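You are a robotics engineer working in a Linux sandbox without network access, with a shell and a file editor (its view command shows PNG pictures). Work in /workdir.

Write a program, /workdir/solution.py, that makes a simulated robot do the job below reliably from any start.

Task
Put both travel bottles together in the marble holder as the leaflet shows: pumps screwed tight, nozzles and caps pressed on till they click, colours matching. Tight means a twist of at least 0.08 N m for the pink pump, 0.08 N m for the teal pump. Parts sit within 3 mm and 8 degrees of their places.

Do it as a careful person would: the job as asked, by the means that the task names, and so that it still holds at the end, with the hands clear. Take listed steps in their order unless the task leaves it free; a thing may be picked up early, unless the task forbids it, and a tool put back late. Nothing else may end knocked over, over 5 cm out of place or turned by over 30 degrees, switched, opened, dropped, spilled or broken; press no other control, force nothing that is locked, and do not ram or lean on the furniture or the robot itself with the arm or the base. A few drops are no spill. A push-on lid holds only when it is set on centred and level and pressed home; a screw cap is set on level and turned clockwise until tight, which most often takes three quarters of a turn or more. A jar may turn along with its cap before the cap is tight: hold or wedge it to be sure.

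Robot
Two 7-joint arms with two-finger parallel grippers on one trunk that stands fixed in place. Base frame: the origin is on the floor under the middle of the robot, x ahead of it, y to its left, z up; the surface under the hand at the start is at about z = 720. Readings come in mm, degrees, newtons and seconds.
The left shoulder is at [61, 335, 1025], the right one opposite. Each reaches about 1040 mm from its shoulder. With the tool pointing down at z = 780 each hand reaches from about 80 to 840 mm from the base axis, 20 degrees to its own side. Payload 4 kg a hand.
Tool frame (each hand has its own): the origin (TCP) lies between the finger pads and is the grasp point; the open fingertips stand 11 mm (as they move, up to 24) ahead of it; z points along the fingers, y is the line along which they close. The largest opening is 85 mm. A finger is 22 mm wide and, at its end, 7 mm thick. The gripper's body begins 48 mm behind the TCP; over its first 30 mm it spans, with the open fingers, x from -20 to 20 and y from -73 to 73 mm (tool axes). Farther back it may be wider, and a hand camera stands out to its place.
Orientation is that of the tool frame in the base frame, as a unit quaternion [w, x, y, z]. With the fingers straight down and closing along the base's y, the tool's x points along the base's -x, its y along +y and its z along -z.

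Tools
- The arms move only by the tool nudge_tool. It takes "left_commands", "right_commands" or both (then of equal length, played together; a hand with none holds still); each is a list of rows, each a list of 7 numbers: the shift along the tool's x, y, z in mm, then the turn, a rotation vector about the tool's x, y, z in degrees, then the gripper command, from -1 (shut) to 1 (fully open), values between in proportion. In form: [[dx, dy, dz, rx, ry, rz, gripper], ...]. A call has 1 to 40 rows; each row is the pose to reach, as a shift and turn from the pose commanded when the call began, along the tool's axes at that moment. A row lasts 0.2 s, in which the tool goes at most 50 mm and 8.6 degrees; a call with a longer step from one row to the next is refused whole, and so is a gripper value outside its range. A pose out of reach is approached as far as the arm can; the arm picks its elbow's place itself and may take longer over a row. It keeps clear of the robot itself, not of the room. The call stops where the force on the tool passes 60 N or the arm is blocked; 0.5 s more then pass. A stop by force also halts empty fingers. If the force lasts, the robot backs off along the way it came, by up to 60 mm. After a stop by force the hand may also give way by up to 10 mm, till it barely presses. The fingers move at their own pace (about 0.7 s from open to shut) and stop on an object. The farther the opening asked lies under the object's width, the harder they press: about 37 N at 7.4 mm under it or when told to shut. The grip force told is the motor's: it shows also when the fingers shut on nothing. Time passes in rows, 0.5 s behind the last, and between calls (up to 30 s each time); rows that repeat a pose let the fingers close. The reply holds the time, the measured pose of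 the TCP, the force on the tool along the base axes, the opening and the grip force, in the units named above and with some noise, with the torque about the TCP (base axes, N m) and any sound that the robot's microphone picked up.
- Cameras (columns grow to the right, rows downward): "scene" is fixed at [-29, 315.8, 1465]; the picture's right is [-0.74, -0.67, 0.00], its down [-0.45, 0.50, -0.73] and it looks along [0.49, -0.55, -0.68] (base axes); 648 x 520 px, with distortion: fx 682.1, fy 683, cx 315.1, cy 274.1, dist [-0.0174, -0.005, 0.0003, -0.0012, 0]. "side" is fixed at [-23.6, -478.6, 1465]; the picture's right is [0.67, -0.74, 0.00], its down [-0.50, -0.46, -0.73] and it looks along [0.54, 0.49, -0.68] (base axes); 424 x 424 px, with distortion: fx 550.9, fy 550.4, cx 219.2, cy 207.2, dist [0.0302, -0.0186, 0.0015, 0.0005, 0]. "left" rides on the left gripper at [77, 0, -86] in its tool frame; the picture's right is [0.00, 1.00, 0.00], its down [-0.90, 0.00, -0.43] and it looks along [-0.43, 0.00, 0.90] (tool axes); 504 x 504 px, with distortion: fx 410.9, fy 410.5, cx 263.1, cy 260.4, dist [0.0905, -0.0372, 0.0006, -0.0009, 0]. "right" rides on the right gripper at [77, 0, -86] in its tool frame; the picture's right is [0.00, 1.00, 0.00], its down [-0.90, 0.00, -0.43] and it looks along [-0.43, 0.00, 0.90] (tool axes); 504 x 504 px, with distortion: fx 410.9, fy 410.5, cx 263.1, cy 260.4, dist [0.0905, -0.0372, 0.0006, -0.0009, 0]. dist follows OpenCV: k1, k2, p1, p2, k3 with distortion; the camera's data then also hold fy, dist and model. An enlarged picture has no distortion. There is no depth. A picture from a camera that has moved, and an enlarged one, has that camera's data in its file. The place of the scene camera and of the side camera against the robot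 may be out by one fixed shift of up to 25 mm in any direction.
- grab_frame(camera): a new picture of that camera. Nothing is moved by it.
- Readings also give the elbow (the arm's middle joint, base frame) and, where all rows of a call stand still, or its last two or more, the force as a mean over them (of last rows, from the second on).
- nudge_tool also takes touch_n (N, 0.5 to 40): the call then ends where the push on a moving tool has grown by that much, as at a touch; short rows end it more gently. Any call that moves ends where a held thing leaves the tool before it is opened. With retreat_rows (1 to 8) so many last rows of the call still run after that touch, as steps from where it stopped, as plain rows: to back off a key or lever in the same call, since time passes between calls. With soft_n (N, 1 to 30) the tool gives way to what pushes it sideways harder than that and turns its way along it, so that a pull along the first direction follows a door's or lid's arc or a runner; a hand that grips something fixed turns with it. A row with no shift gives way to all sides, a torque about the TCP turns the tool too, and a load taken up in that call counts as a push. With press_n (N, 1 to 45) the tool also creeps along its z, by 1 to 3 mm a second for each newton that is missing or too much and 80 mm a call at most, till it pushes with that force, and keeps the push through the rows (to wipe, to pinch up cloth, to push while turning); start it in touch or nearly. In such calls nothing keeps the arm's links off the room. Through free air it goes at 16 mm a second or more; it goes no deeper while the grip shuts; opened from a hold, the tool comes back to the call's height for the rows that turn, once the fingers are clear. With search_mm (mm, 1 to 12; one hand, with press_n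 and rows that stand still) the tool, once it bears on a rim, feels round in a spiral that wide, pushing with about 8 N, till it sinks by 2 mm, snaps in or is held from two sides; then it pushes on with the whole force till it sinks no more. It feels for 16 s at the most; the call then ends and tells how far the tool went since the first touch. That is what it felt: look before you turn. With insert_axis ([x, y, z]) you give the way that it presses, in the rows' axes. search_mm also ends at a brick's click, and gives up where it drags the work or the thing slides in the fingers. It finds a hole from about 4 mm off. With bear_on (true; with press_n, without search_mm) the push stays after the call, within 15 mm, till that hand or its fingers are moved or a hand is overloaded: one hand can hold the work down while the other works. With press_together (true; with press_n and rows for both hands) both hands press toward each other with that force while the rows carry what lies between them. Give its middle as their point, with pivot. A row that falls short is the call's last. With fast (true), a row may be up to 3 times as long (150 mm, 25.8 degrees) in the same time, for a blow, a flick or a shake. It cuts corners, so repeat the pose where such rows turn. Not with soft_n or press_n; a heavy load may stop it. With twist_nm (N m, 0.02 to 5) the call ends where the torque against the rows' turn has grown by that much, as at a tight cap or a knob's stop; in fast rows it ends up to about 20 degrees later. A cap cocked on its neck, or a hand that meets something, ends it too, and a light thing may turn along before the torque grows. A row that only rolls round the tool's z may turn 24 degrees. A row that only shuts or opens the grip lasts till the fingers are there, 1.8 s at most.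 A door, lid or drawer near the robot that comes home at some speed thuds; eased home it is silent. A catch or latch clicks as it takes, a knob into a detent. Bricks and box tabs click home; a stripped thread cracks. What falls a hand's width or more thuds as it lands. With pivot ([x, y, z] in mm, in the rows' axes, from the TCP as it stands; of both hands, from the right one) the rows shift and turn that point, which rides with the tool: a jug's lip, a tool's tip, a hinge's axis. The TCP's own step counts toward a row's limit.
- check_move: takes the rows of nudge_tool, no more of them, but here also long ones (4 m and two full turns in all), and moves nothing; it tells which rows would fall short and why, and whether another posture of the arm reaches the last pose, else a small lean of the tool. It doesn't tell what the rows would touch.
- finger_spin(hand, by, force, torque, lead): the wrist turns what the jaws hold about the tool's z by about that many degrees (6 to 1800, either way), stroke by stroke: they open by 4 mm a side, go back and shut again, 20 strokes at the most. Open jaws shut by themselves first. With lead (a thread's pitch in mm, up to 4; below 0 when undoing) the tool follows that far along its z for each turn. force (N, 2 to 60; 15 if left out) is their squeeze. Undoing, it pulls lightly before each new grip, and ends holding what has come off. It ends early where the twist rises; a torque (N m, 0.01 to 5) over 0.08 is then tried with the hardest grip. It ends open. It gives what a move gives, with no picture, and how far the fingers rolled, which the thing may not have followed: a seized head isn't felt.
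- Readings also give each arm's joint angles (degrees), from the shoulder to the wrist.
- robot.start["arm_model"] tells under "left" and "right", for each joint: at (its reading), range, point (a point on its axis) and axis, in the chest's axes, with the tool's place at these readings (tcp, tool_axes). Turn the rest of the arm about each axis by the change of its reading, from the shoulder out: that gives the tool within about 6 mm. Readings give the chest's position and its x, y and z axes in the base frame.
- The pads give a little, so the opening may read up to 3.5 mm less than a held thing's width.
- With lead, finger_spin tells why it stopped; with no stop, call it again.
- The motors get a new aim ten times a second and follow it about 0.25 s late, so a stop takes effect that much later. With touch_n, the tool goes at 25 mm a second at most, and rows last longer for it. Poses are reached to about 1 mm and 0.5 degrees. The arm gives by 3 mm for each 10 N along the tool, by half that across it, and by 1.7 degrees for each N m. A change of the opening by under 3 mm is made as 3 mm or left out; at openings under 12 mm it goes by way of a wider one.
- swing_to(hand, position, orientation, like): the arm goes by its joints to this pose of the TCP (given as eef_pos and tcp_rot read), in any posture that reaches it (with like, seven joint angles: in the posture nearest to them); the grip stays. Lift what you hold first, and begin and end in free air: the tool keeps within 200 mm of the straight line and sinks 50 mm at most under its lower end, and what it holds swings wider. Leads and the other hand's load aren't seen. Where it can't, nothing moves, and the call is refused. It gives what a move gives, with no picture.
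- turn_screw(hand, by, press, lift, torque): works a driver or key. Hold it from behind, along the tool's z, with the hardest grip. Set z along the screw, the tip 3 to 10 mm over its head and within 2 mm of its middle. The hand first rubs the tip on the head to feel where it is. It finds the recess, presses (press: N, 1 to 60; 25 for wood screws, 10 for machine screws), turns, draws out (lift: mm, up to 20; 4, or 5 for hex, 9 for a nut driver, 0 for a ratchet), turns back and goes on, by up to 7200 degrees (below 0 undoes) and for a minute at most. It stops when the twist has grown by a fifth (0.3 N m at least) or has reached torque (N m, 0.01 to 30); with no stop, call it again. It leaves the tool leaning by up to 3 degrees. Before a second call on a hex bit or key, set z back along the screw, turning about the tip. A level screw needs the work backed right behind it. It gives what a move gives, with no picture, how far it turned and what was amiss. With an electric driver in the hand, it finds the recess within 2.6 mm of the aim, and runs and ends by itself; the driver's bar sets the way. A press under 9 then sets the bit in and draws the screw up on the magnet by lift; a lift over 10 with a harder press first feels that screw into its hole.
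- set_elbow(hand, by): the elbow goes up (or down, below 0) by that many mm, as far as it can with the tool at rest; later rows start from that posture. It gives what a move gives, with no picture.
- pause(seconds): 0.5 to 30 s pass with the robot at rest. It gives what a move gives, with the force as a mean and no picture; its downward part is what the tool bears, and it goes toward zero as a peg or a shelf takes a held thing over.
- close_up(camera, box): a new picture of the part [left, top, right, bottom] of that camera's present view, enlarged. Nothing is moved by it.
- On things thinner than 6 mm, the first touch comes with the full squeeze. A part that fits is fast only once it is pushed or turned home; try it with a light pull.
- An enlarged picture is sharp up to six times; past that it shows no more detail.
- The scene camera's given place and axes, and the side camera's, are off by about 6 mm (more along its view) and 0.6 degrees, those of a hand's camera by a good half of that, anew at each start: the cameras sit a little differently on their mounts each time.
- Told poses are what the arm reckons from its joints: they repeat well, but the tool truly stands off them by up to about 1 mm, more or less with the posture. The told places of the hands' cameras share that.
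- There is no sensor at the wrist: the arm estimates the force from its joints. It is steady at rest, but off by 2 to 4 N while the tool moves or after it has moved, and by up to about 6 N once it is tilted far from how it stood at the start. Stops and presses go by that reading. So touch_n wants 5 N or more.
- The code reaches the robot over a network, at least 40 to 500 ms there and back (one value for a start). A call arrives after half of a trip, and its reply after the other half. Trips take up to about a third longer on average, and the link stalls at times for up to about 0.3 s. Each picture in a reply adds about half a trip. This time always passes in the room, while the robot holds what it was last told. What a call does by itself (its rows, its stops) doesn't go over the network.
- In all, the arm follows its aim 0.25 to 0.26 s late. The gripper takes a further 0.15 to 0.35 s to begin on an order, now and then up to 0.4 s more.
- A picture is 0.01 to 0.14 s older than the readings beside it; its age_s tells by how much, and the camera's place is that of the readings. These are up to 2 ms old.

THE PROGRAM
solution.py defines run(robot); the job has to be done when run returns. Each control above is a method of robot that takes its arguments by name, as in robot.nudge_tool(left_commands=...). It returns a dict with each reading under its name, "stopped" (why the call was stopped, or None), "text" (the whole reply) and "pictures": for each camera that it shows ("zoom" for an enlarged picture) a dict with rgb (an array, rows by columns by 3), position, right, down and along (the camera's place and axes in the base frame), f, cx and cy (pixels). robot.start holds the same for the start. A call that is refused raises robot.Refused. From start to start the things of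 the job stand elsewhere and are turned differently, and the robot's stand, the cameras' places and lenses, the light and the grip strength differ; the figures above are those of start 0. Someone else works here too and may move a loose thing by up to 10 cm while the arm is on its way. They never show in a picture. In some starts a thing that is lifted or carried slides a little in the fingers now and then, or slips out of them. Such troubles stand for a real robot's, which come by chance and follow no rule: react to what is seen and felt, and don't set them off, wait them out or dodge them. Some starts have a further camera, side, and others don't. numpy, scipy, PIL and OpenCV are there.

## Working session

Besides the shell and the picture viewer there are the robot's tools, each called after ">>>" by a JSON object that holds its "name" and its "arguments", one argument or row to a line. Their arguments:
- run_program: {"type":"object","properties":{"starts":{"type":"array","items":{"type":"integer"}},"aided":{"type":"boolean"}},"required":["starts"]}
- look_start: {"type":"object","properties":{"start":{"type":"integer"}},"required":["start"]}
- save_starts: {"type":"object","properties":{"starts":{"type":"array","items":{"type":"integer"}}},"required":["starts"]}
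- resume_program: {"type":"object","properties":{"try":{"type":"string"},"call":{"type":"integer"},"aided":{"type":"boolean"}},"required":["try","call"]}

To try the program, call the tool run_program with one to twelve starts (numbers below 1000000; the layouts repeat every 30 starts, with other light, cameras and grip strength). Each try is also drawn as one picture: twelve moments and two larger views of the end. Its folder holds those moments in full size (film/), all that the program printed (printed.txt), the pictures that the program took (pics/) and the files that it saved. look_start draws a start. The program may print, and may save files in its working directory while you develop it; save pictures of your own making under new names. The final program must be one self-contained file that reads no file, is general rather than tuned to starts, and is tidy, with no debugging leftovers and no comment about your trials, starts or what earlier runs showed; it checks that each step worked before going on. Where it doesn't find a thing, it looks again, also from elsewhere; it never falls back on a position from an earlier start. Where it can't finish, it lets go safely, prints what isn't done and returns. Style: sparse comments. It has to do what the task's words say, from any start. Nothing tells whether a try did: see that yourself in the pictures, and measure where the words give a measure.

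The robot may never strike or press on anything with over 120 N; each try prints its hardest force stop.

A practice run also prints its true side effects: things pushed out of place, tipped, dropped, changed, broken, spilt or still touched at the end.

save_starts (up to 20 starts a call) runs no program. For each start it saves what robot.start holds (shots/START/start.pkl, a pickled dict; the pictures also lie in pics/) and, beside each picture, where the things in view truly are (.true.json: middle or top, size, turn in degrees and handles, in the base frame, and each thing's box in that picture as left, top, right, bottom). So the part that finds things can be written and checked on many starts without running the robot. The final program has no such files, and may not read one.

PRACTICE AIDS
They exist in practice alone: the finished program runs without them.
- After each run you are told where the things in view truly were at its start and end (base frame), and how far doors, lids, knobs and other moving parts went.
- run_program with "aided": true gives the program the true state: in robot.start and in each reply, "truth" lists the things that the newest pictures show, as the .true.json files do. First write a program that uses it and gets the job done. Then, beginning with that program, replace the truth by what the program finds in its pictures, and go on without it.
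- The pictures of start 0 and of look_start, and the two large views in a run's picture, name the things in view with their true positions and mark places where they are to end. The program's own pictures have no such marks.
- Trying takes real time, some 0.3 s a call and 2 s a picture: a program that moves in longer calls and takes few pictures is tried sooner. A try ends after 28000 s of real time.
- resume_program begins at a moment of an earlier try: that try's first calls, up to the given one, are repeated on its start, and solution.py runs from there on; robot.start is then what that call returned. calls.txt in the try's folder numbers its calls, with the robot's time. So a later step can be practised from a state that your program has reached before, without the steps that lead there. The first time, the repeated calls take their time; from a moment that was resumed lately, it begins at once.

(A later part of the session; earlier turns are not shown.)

```bash
cd /workdir; ls; ls dev runs | head -80; cat dev/base.py; cat dev/v0.py
```

```text
dev
pics
runs
shots
solution.py
start0
dev:
a.png
b.png
base.py
col.py
geo.pkl
geo.py
k.py
lay.py
m0.png
m1.png
mont.py
summ.py
v0.py

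runs:
003_start0
004_start3
005_start3
006_start3
007_start3
008_start3
009_start3
010_start3
011_start3
012_start3
013_start3
import numpy as np, cv2, pickle
from scipy.spatial.transform import Rotation as Rot
from PIL import Image
def Rq(q): return Rot.from_quat([q[1],q[2],q[3],q[0]]).as_matrix()
R0=np.diag([-1.,1,-1])
def Rz(a): return Rot.from_euler('z',a,degrees=True).as_matrix()
def Ry(a): return Rot.from_euler('y',a,degrees=True).as_matrix()
def O(yaw,tilt=0): return Rz(yaw)@Ry(tilt)@R0
def G(w): return w/42.5-1
class B:
    def __init__(s,robot,g=None):
        s.r=robot; s.last=dict(robot.start); s.g=g or {'left':1.,'right':1.}; s.n=0
    def pose(s,h): return np.array(s.last[h+'_eef_pos'],float),Rq(s.last[h+'_tcp_rot'])
    def call(s,name,h,tag='',**k):
        r=getattr(s.r,name)(**k); s.last.update(r); s.show(tag or name,h,r); return r
    def show(s,tag,h,r):
        ex={k:str(v)[:170].split('; the comm')[0] for k,v in r.items() if v is not None and not k.startswith(('left_','right_','chest','text','truth','pictures','right joints','left joints','stopped in')) and k!='t'}
        print(tag,r.get('t'),r.get(h+'_eef_pos'),'F',r.get(h+'_force'),'Mz',r.get(h+'_moment')[2],'w',r.get(h+'_grip_width'),r.get(h+'_gripper_force'),ex or '')
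    def move(s,h,p,R=None,g=None,step=30,rstep=8,hold=0,tag='',**k):
        p0,Ra=s.pose(h)
        if R is None: R=Ra
        if g is not None: s.g[h]=g
        d=Ra.T@(np.array(p)-p0); rv=Rot.from_matrix(Ra.T@R).as_rotvec(degrees=True)
        n=int(max(1,np.ceil(np.linalg.norm(d)/step),np.ceil(np.linalg.norm(rv)/rstep)))
        rows=[[*(d*i/n),*(rv*i/n),s.g[h]] for i in range(1,n+1)]
        rows+=[rows[-1]]*hold
        rows=[[float(x) for x in r] for r in rows]
        return s.call('nudge_tool',h,tag or 'move',**{h+'_commands':rows},**k)
    def fine(s,h,p,R,**k):
        s.move(h,p,R,**k); s.move(h,p,R,tag=' fine')
    def rel(s,h,d,**k): return s.move(h,s.pose(h)[0]+d,**k)
    def grip(s,h,g):
        s.g[h]=g; return s.call('nudge_tool',h,'grip',**{h+'_commands':[[0,0,0,0,0,0,g]]*2})
    def look(s,h,P,R,d=200):
        s.move(h,np.array(P,float)-R@(np.array([77,0,-86.])+d*np.array([-.43,0,.903])),R,hold=1)
    def snap(s,h,tag='',z=0,P=None):
        if z==0:
            r=s.r.grab_frame(camera=h); pic=r['pictures'][h]
        else:
            p,R=s.pose(h); u,v=263,260
            if P is not None:
                q=R.T@(np.array(P)-p)-[77,0,-86]; u=263+411*q[1]/(q@[-.43,0,.903]); v=260+411*(q@[-.903,0,-.43])/(q@[-.43,0,.903])
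            w=252/z; u=np.clip(u,w,504-w); v=np.clip(v,w,504-w)
            r=s.r.close_up(camera=h,box=[int(u-w),int(v-w),int(u+w),int(v+w)]); pic=r['pictures']['zoom']
        pic=dict(pic); pic['hand']=h; pic['tcp']={k:s.pose(k) for k in('left','right')}; pic['w']={k:s.last[k+'_grip_width'] for k in('left','right')}
        name=f'{s.n:03d}_{tag}'; s.n+=1
        Image.fromarray(pic['rgb']).save(name+'.png'); pickle.dump(pic,open(name+'.pkl','wb'))
        if r.get('truth'): print('  truth',' '.join(f"{t['name'].split()[-1]}{[int(x) for x in t['centre']]}y{t['yaw']:.0f}t{t['tilt']}" for t in r['truth'] if 'pink' in t['name'] and abs(t['centre'][1]-128)<30))
import numpy as np, cv2, pickle, glob
from scipy.spatial.transform import Rotation as Rot
from scipy.optimize import least_squares
from scipy.ndimage import map_coordinates, gaussian_filter1d
def Rz(a): return Rot.from_euler('z',a,degrees=True).as_matrix()
def Ry(a): return Rot.from_euler('y',a,degrees=True).as_matrix()
def rv(v): return Rot.from_rotvec(v,degrees=True).as_matrix()
class View:
    def __init__(s,pic,white=None):
        s.rgb=pic['rgb']; s.f=pic['f']
        s.K=np.array([[pic['f'],0,pic['cx']],[0,pic.get('fy',pic['f']),pic['cy']],[0,0,1]])
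        s.dist=np.array(pic.get('dist',np.zeros(5)),float)
        u,_,vt=np.linalg.svd(np.array([pic['right'],pic['down'],pic['along']],float)); s.R0=u@vt; s.p0=np.array(pic['position'],float)
        x=cv2.GaussianBlur(s.rgb.astype(np.float32),(0,0),.8)+10
        L=np.log(x); a,b=L[...,0]-L[...,1],L[...,2]-L[...,1]
        if white is None:
            m=(abs(a)<.2)&(abs(b)<.2)&(L[...,1]>4); white=np.median(a[m]),np.median(b[m])
        s.white=white; a=a-white[0]; b=b-white[1]
        r,g,bl=x[...,0]*np.exp(-white[0]),x[...,1],x[...,2]*np.exp(-white[1])
        s.grey=g
        s.mask={'pink':(a+.65*b>.25)&(b>.02+0*a),'teal':(a<-.3),'gold':(b<-.25)&(a>0.03)}
        s.lin={'pink':(r-g)+.65*(bl-g),'teal':g-r,'gold':g-bl}
    def pose(s,cal): return rv(cal[3:])@s.R0, s.p0+s.R0.T@cal[:3]
    def proj(s,P,cal):
        R,p=s.pose(cal); q=(P-p)@R.T; return q[:,:2]/q[:,2:]*s.f
    def pix(s,q):
        P=np.c_[q/s.f,np.ones(len(q))]
        return cv2.projectPoints(P,np.zeros(3),np.zeros(3),s.K,s.dist)[0][:,0]
    def outline(s,c):
        m=cv2.morphologyEx(s.mask[c].astype(np.uint8),cv2.MORPH_CLOSE,np.ones((3,3)))
        out=[]
        for k in cv2.findContours(m,cv2.RETR_EXTERNAL,cv2.CHAIN_APPROX_NONE)[0]:
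            if cv2.contourArea(k)<25: continue
            p=gaussian_filter1d(k[:,0].astype(float),2,axis=0,mode='wrap'); t=np.roll(p,-1,0)-np.roll(p,1,0)
            n=np.c_[-t[:,1],t[:,0]]/(np.linalg.norm(t,axis=1)[:,None]+1e-9)
            d=np.arange(-4,4.01,.25); q=p[:,None]+d[None,:,None]*n[:,None]
            v=map_coordinates(s.lin[c],[q[...,1],q[...,0]],order=1,mode='nearest')
            g=np.maximum(v[:,:-4]-v[:,4:],0); g=np.maximum(g-.6*g.max(1,keepdims=True),0)
            e=p+n*((g*d[2:-2]).sum(1)/(g.sum(1)+1e-9))[:,None]
            out.append(e[(p.min(1)>4)&(p.max(1)<s.rgb.shape[0]-5)])
        e=np.vstack(out+[np.zeros((0,2))])
        return cv2.undistortPoints(e[:,None],s.K,s.dist)[:,0]*s.f if len(e) else e
def sdist(V,q):
    H=V[cv2.convexHull(V.astype(np.float32),returnPoints=False)[:,0]]
    t=np.roll(H,-1,0)-H; n=np.c_[t[:,1],-t[:,0]]/(np.linalg.norm(t,axis=1)[:,None]+1e-12)
    return (q@n.T-(H*n).sum(1)).max(1)
A=np.linspace(0,2*np.pi,48,endpoint=False)
def lathe(*rz): return np.vstack([np.c_[r*np.cos(A),r*np.sin(A),0*A+z] for r,z in rz])
def cyl(r,z0,z1,b=0.): return lathe((r,z0),(r,z1-b),(r-.3*b,z1-.3*b),(r-b,z1))
def box(a,b,z0,z1,r=0.):
    C=np.array([[i*(a-r),j*(b-r),z] for i in(1,-1) for j in(1,-1) for z in(z0+r,z1-r)])
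    D=np.array([[i,j,k] for i in(-1,0,1) for j in(-1,0,1) for k in(-1,0,1) if i or j or k],float); D/=np.linalg.norm(D,axis=1)[:,None]
    return (C[:,None]+r*D).reshape(-1,3) if r else C
def load(pat):
    o=[];w=None
    for f in sorted(glob.glob(pat)):
        p=pickle.load(open(f,'rb')); v=View(p,None if 'dist' in p else w)
        if 'dist' in p: w=v.white
        v.name=f.split('/')[-1][:-4]; v.pic=p; o.append(v)
    return o
def draw(v,solids,cal,im=None,k=2):
    if im is None: im=cv2.resize(v.rgb,None,fx=k,fy=k,interpolation=cv2.INTER_CUBIC)
    for S in solids:
        q=v.pix(v.proj(S,cal)); H=cv2.convexHull(q.astype(np.float32))
        cv2.polylines(im,[(((H+.5)*k-.5)*16).astype(np.int32)],True,(255,255,0),1,cv2.LINE_AA,4)
    return im
```

```bash
cd /workdir; cat dev/geo.py; cat dev/lay.py; cat dev/mont.py; cat dev/k.py; ls shots/0 shots/0/pics; cat shots/0/pics/000_left.true.json | head -80
```

```text
import sys; sys.path.insert(0,'/workdir/dev')
from v0 import *
V=load('/workdir/runs/004_start3/0[0-3]*.pkl')[:38]
P=dict(c0=0,c1=0,c2=0,c3=0,c4=0,c5=0,hx=493,hy=129,hyaw=178,hz=747.5,ls=38,lw=19,lh=4.5,
  bx=419,by=25,byaw=-21,bw=17,bh=58,br=2,nr=9,nh=70,cx=400,cy=222,cr=13.5,ch=27,cb=1.5,zx=580,zy=-20,zr=8,zh=15,zb=1,
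  px=385,py=56,pyaw=-50,pr=13.5,pl=9,gr=10,gl=6,pt=0.)
names=list(P); x0=np.array(list(P.values()),float)
def model(x):
    p=dict(zip(names,x)); M=[]
    T=lambda S,R,t:S@R.T+t
    Rh=Rz(p['hyaw']); th=[p['hx'],p['hy'],p['hz']]
    lab=box(p['lw'],p['lh'],0,0)
    M.append(('pink',[T(lab+[-p['ls'],-26,0],Rh,th)])); M.append(('teal',[T(lab+[p['ls'],-26,0],Rh,th)]))
    M.append(('pink',[T(S,Rz(p['byaw']),[p['bx'],p['by'],720]) for S in(box(p['bw'],p['bw'],0,p['bh'],p['br']),cyl(p['nr'],p['bh'],p['nh'],.5))]))
    M.append(('pink',[cyl(p['cr'],0,p['ch'],p['cb'])+[p['cx'],p['cy'],720]]))
    M.append(('teal',[cyl(p['zr'],0,p['zh'],p['zb'])+[p['zx'],p['zy'],720]]))
    Rp=Rz(p['pyaw'])@Ry(90+p['pt']); tp=[p['px'],p['py'],720+p['pr']]
    M.append(('pink',[T(cyl(p['pr'],-p['pl'],p['pl']),Rp,tp)]))
    M.append(('gold',[T(cyl(p['gr'],p['pl'],p['pl']+p['gl']),Rp,tp)]))
    return M,(Rp,tp,Rh,th)
O=[{c:v.outline(c) for c in('pink','teal','gold')} for v in V]
x=x0.copy()
for gate,sc in((8,3),(4,1),(2,.4),(1,.2),(.8,.15)):
    obs=[]; M,_=model(x)
    for v,o in zip(V,O):
        for i,(c,Ss) in enumerate(M):
            if not len(o[c]): continue
            R,p=v.pose(x[:6]); dep=(Ss[0].mean(0)-p)@R[2]
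            if dep<60 or dep>300: continue
            d=np.min([sdist(v.proj(S,x[:6]),o[c]) for S in Ss],0)*dep/v.f
            q=o[c][abs(d)<gate]
            if len(q)>40: obs.append((v,i,q[::max(1,len(q)//60)],dep/v.f))
    def res(x):
        M,_=model(x)
        return np.concatenate([np.min([sdist(v.proj(S,x[:6]),q) for S in M[i][1]],0)*k for v,i,q,k in obs]+[(x-x0)*.02])
    r=least_squares(res,x,loss='cauchy',f_scale=sc,max_nfev=12,diff_step=None,x_scale='jac'); x=r.x
    print(gate,len(obs),np.median(abs(r.fun)))
print({n:round(float(a),2) for n,a in zip(names,x)})
pickle.dump((x,model(x)),open('/workdir/dev/geo.pkl','wb'))
M,(Rp,tp,Rh,th)=model(x)
ex=[S@Rp.T+tp for S in(cyl(2.2,15,22),cyl(4,-18,0),cyl(1.8,-57,-18))]+[S@Rh.T+th for S in(box(72,34,-27,0),box(19,19,0,0)+[38,0,0],box(19,19,0,0)+[-38,0,0])]
ims=[draw(V[i],[S for c,Ss in M for S in Ss]+ex,x[:6],k=1.25) for i in(1,3,13,17,21,25)]
cv2.imwrite('/workdir/dev/a.png',np.vstack([np.hstack(ims[:3]),np.hstack(ims[3:])])[...,::-1])
import json,glob,numpy as np,cv2
def things(s):
    T={}
    for f in glob.glob(f'/workdir/shots/{s}/pics/*.true.json'):
        for t in json.load(open(f))['things']:
            k=t['name']+(str(t['centre']) if not any(x in t['name'] for x in('pink','teal','holder','rest')) else '')
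            T[k]=t
    return T
if __name__=='__main__':
  W=np.full((5*330,6*330,3),255,np.uint8)
  for s in range(30):
    im=np.full((330,330,3),235,np.uint8); k=0.42
    P=lambda x,y:(int(165-(y+40)*k),int(330-(x-170)*k))
    for t in things(s).values():
        n=t['name'];c=np.array(t['centre'][:2]);a=np.radians(t['yaw']);u=np.array([np.cos(a),np.sin(a)]);v=np.array([-u[1],u[0]])
        col=(180,105,255) if 'pink' in n else (150,150,0) if 'teal' in n else (0,120,200) if 'rest' in n else (90,90,90)
        sx,sy=t['size'][:2]
        if t['tilt']>45:
            cv2.line(im,P(*(c-v*39)),P(*(c+v*39)),col,1); cv2.circle(im,P(*(c-v*18)),5,col,-1)
        elif any(x in n for x in('cap','nozzle','globe','led')): cv2.circle(im,P(*c),int(sx*k/2+.5),col,-1 if 'nozzle' in n or 'cap' in n else 1)
        else:
            cv2.polylines(im,[np.array([P(*(c+u*i*sx/2+v*j*sy/2)) for i,j in((1,1),(1,-1),(-1,-1),(-1,1))])],True,col,2 if 'bottle' in n else 1)
    cv2.putText(im,str(s),(3,20),0,.7,(0,0,0),2); cv2.rectangle(im,(0,0),(329,329),(0,0,0),1)
    W[s//6*330:s//6*330+330,s%6*330:s%6*330+330]=im
  cv2.imwrite('/workdir/dev/a.png',W)
import sys
from PIL import Image,ImageDraw
out,cols,*fs=sys.argv[1:]
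sz=504
if 'x' in cols: cols,sz=cols.split('x'); sz=int(sz)
cols=int(cols)
rows=(len(fs)+cols-1)//cols
W=Image.new('RGB',(sz*cols,sz*rows))
for i,f in enumerate(fs):
    im=Image.open(f).convert('RGB'); k=sz/max(im.size); im=im.resize((int(im.size[0]*k),int(im.size[1]*k)),Image.LANCZOS)
    ImageDraw.Draw(im).text((3,3),'/'.join(f.split('/')[-3:]).replace('runs/',''),fill=(255,255,0))
    W.paste(im,(sz*(i%cols),sz*(i//cols)))
W.save(out)
import pickle,numpy as np,sys
sys.path.insert(0,'dev')
from lay import things
for s in range(30):
    d=pickle.load(open(f'shots/{s}/start.pkl','rb'))
    A=d['arm_model']; L=np.array(A['left']['point']);Rr=np.array(A['right']['point'])
    far=[]
    for t in things(s).values():
        if any(x in t['name'] for x in('pink','teal','holder')):
            c=np.array(t['centre'][:2]); dl=np.linalg.norm(c-[60,330]);dr=np.linalg.norm(c-[60,-330])
            if t['name'].endswith('holder') or max(dl,dr)>720: far.append(f"{t['name'].split()[0][0]}{t['name'].split()[-1][:3]}:{dl:.0f}/{dr:.0f}")
    p=d['pictures']
    print(s,L[0],Rr[0],np.round([np.linalg.norm(L[3]-L[1]),np.linalg.norm(L[5]-L[3]),np.linalg.norm(A['left']['tcp']-L[5])]),p['left']['f'],p['left']['rgb'].shape[:2],p['right']['f'],p['scene']['position'],' '.join(far))
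for s in (0,5,24):
    d=pickle.load(open(f'shots/{s}/start.pkl','rb'))
    from scipy.spatial.transform import Rotation as Rot
    for h in('left','right'):
        q=d[h+'_tcp_rot'];R=Rot.from_quat([*q[1:],q[0]]).as_matrix();p=d['pictures'][h]
        print(s,h,R.T@(p['position']-d[h+'_eef_pos']),R.T@p['right'],R.T@p['along'],p['cx'],p['cy'],p['dist'],d[h+'_joint angles'])
shots/0:
pics
start.pkl

shots/0/pics:
000_left.json
000_left.png
000_left.true.json
000_right.json
000_right.png
000_right.true.json
000_scene.json
000_scene.png
000_scene.true.json
000_side.json
000_side.png
000_side.true.json
{"time_s": 0.0, "things": [{"name": "marble bottle holder", "centre": [591.0, 23.0, 734.0], "size": [144.0, 68.0, 28.0], "yaw": 60.0, "tilt": 0, "foot_top_z": [720.0, 747.0], "box": [121, 220, 267, 333]}, {"name": "pink travel bottle", "centre": [349.0, -102.0, 755.0], "size": [34.0, 34.0, 70.0], "yaw": -146.0, "tilt": 0, "foot_top_z": [720.0, 790.0], "box": [-4, -6, 59, 55]}, {"name": "teal travel bottle", "centre": [461.0, 9.0, 755.0], "size": [34.0, 34.0, 70.0], "yaw": 121.0, "tilt": 0, "foot_top_z": [720.0, 790.0], "box": [139, 135, 198, 196]}, {"name": "pink pump", "centre": [502.0, -214.0, 734.0], "size": [27.0, 27.0, 79.0], "yaw": -45.0, "tilt": 90, "foot_top_z": [720.0, 747.0]}, {"name": "pink nozzle", "centre": [315.0, -163.0, 727.0], "size": [16.0, 16.0, 15.0], "yaw": -123.0, "tilt": 0, "foot_top_z": [720.0, 735.0]}, {"name": "pink bottle cap", "centre": [492.0, 148.0, 733.0], "size": [27.0, 27.0, 27.0], "yaw": -13.0, "tilt": 0, "foot_top_z": [720.0, 747.0], "box": [299, 176, 328, 210]}, {"name": "teal pump", "centre": [537.0, -157.0, 734.0], "size": [27.0, 27.0, 79.0], "yaw": -19.0, "tilt": 90, "foot_top_z": [720.0, 747.0], "box": [14, 227, 57, 257]}, {"name": "teal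 nozzle", "centre": [384.0, -34.0, 727.0], "size": [16.0, 16.0, 15.0], "yaw": -107.0, "tilt": 0, "foot_top_z": [720.0, 735.0], "box": [105, 61, 129, 82]}, {"name": "teal bottle cap", "centre": [383.0, -200.0, 733.0], "size": [27.0, 27.0, 27.0], "yaw": -80.0, "tilt": 0, "foot_top_z": [720.0, 747.0]}, {"name": "opal globe", "centre": [433.0, -347.0, 741.0], "size": [42.0, 42.0, 43.0], "yaw": 180.0, "tilt": 0, "foot_top_z": [720.0, 763.0]}, {"name": "opal globe", "centre": [506.0, -347.0, 741.0], "size": [42.0, 42.0, 43.0], "yaw": 180.0, "tilt": 0, "foot_top_z": [720.0, 763.0]}, {"name": "led module", "centre": [348.0, -400.0, 735.0], "size": [16.0, 16.0, 30.0], "yaw": 180.0, "tilt": 0, "foot_top_z": [720.0, 750.0]}, {"name": "opal globe", "centre": [579.0, -347.0, 741.0], "size": [42.0, 42.0, 43.0], "yaw": 180.0, "tilt": 0, "foot_top_z": [720.0, 763.0]}, {"name": "pump rest", "centre": [473.0, -152.0, 749.0], "size": [48.0, 100.0, 58.0], "yaw": -110.0, "tilt": 0, "foot_top_z": [720.0, 778.0], "box": [-1, 112, 46, 241]}, {"name": "led module", "centre": [348.0, -447.0, 735.0], "size": [16.0, 16.0, 30.0], "yaw": 180.0, "tilt": 0, "foot_top_z": [720.0, 750.0]}, {"name": "led module", "centre": [348.0, -494.0, 735.0], "size": [16.0, 16.0, 30.0], "yaw": 180.0, "tilt": 0, "foot_top_z": [720.0, 750.0]}]}
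```

```bash
cd /workdir; python dev/lay.py; python dev/k.py; python dev/mont.py dev/b.png 4x420 shots/{0,5,13,24}/pics/000_scene.png shots/{0,5,13,24}/pics/000_left.png shots/{0,5,13,24}/pics/000_right.png
```

```text
0 [  60.   330.  -128.4] [  60.  -330.  -128.4] [421. 314. 310.] 410.9 (504, 504) 410.9 [ -29.   315.8 1465. ] mhol:613/638
1 [  60.   330.  -128.4] [  60.  -330.  -128.4] [421. 314. 310.] 410.9 (504, 504) 410.9 [ 862.1  477.1 1561.7] mhol:567/733 tbot:629/873 pcap:682/777 tcap:645/798
2 [  60.   330.  -128.4] [  60.  -330.  -128.4] [421. 314. 310.] 410.9 (504, 504) 410.9 [ 122.4 -631.3 1440.7] mhol:659/314 pnoz:728/601
3 [  60.   330.  -128.4] [  60.  -330.  -128.4] [421. 314. 310.] 410.9 (504, 504) 410.9 [ 133.   638.  1318.5] mhol:477/631
4 [  60.   330.  -128.4] [  60.  -330.  -128.4] [421. 314. 310.] 410.9 (504, 504) 410.9 [  10.4  358.9 1502.6] mhol:380/400 tbot:751/465
5 [  60.   330.  -128.4] [  60.  -330.  -128.4] [421. 314. 310.] 410.9 (504, 504) 410.9 [ 722.3 -605.3 1298.3] mhol:448/356
6 [  60.   330.  -128.4] [  60.  -330.  -128.4] [421. 314. 310.] 410.9 (504, 504) 410.9 [ 894.2  435.9 1341.6] mhol:602/630 tpum:808/690 tnoz:851/664 tcap:547/727
7 [  60.   330.  -128.4] [  60.  -330.  -128.4] [421. 314. 310.] 410.9 (504, 504) 410.9 [ 725.9 -411.3 1424.3] mhol:535/607 tnoz:729/559 tcap:534/785
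8 [  60.   330.  -128.4] [  60.  -330.  -128.4] [421. 314. 310.] 410.9 (504, 504) 410.9 [ 213.4  551.8 1343.7] mhol:521/515 tpum:746/426
9 [  60.   330.  -128.4] [  60.  -330.  -128.4] [421. 314. 310.] 410.9 (504, 504) 410.9 [ 277.7 -524.4 1443.3] mhol:349/480
10 [  60.   330.  -128.4] [  60.  -330.  -128.4] [421. 314. 310.] 410.9 (504, 504) 410.9 [  15.7 -390.3 1520.9] mhol:580/507
11 [  60.   330.  -128.4] [  60.  -330.  -128.4] [421. 314. 310.] 410.9 (504, 504) 410.9 [ 119.6 -914.2 1574.6] mhol:472/513 pbot:754/602
12 [  60.   330.  -128.4] [  60.  -330.  -128.4] [421. 314. 310.] 410.9 (504, 504) 410.9 [  89.4  282.7 1536.6] mhol:584/546
13 [  60.   330.  -128.4] [  60.  -330.  -128.4] [421. 314. 310.] 410.9 (504, 504) 410.9 [  62.2 -728.3 1284. ] mhol:583/504 pnoz:772/432 tpum:795/576
14 [  60.   330.  -128.4] [  60.  -330.  -128.4] [421. 314. 310.] 410.9 (504, 504) 410.9 [  45.3  448.5 1509.3] mhol:465/535 tpum:571/722
15 [  60.   330.  -128.4] [  60.  -330.  -128.4] [421. 314. 310.] 410.9 (504, 504) 410.9 [ -22.7  344.2 1519.6] mhol:583/543 pnoz:721/606
16 [  60.   330.  -128.4] [  60.  -330.  -128.4] [421. 315. 310.] 410.9 (504, 504) 410.9 [  -4.2 -392.  1415. ] mhol:393/577 pbot:475/754
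17 [  60.   330.  -128.4] [  60.  -330.  -128.4] [421. 314. 310.] 410.9 (504, 504) 410.9 [ 429.   606.9 1368.5] mhol:549/546
18 [  60.   330.  -128.4] [  60.  -330.  -128.4] [421. 314. 310.] 410.9 (504, 504) 410.9 [ 182.1 -743.  1321.3] mhol:551/530
19 [  60.   330.  -128.4] [  60.  -330.  -128.4] [421. 314. 310.] 410.9 (504, 504) 410.9 [  93.7  352.8 1469.9] mhol:541/569 tnoz:721/610
20 [  60.   330.  -128.4] [  60.  -330.  -128.4] [421. 314. 310.] 410.9 (504, 504) 410.9 [  54.8  295.3 1486. ] mhol:686/591 tpum:830/564
21 [  60.   330.  -128.4] [  60.  -330.  -128.4] [421. 314. 310.] 410.9 (504, 504) 410.9 [   5.8 -965.8 1477.6] mhol:573/551
22 [  60.   330.  -128.4] [  60.  -330.  -128.4] [421. 314. 310.] 410.9 (504, 504) 410.9 [  62.9 -883.6 1433.6] mhol:474/564 pbot:656/754 tbot:715/722 pcap:742/510
23 [  60.   330.  -128.4] [  60.  -330.  -128.4] [421. 314. 310.] 410.9 (504, 504) 410.9 [  73.2  470.3 1517. ] mhol:520/526 ppum:630/722
24 [  60.   330.  -128.4] [  60.  -330.  -128.4] [421. 314. 310.] 410.9 (504, 504) 410.9 [ 648.1 -624.5 1450.9] mhol:793/596 pbot:662/789 pcap:840/851 tcap:715/800
25 [  60.   330.  -128.4] [  60.  -330.  -128.4] [421. 314. 310.] 410.9 (504, 504) 410.9 [ 460.9  625.8 1349.3] mhol:485/543
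26 [  60.   330.  -128.4] [  60.  -330.  -128.4] [421. 314. 310.] 410.9 (504, 504) 410.9 [ 357.   655.7 1390.7] mhol:572/692 tpum:748/660 tcap:670/794
27 [  60.   330.  -128.4] [  60.  -330.  -128.4] [421. 314. 310.] 410.9 (504, 504) 410.9 [ 275.6 -727.  1314.1] mhol:556/538
28 [  60.   330.  -128.4] [  60.  -330.  -128.4] [421. 314. 310.] 410.9 (504, 504) 410.9 [   7.4  386.1 1482.1] mhol:512/399
29 [  60.   330.  -128.4] [  60.  -330.  -128.4] [421. 314. 310.] 410.9 (504, 504) 410.9 [ 276.5 -764.2 1396.5] mhol:406/442 pbot:803/574 pcap:781/405 tpum:751/596
0 left [ 76.000448     0.14799955 -85.3       ] [-0.0012     1.0000044  0.0017   ] [-0.43020494 -0.0020396   0.9027    ] 263.1 260.4 [ 0.0905 -0.0372  0.0006 -0.0009  0.    ] [14.3, 22.1, -24.5, 80.2, 9.1, 79.7, 141.1]
0 right [ 77.72908874  -0.15562909 -85.45562909] [-1.79858880e-03  1.00000560e+00  7.05598589e-04] [-0.43069967 -0.0014368   0.9024632 ] 263.1 260.4 [ 0.0905 -0.0372  0.0006 -0.0009  0.    ] [-51.6, 37.0, -91.7, 92.1, 37.0, 89.3, 138.9]
5 left [ 76.67144683   0.5        -85.64682855] [1.29859740e-03 1.00000000e+00 7.02598597e-04] [-4.29207343e-01 -1.00000000e-04  9.03243393e-01] 263.1 260.4 [ 0.0905 -0.0372  0.0006 -0.0009  0.    ] [-6.4, 29.4, -35.1, 88.2, 17.6, 68.1, 148.1]
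5 right [ 77.42908994  -0.35502909 -85.25502909] [3.00202800e-04 1.00000140e+00 1.01399797e-04] [-4.27793685e-01  5.73936852e-05  9.03957394e-01] 263.1 260.4 [ 0.0905 -0.0372  0.0006 -0.0009  0.    ] [-39.5, 39.8, -82.9, 92.4, 39.8, 83.6, 133.3]
24 left [ 76.7   0.7 -85.5] [0.0013 1.     0.0011] [-4.301e-01 -4.000e-04  9.028e-01] 263.1 260.4 [ 0.0905 -0.0372  0.0006 -0.0009  0.    ] [9.2, 20.2, -28.8, 79.4, 9.7, 82.8, 142.3]
24 right [ 78.33024254  -0.23024254 -84.95746049] [5.98998802e-04 1.00000100e+00 4.98802002e-04] [-4.29394738e-01 -2.05261989e-04  9.03061989e-01] 263.1 260.4 [ 0.0905 -0.0372  0.0006 -0.0009  0.    ] [-23.8, 35.3, -65.0, 85.7, 32.2, 79.3, 137.0]
```

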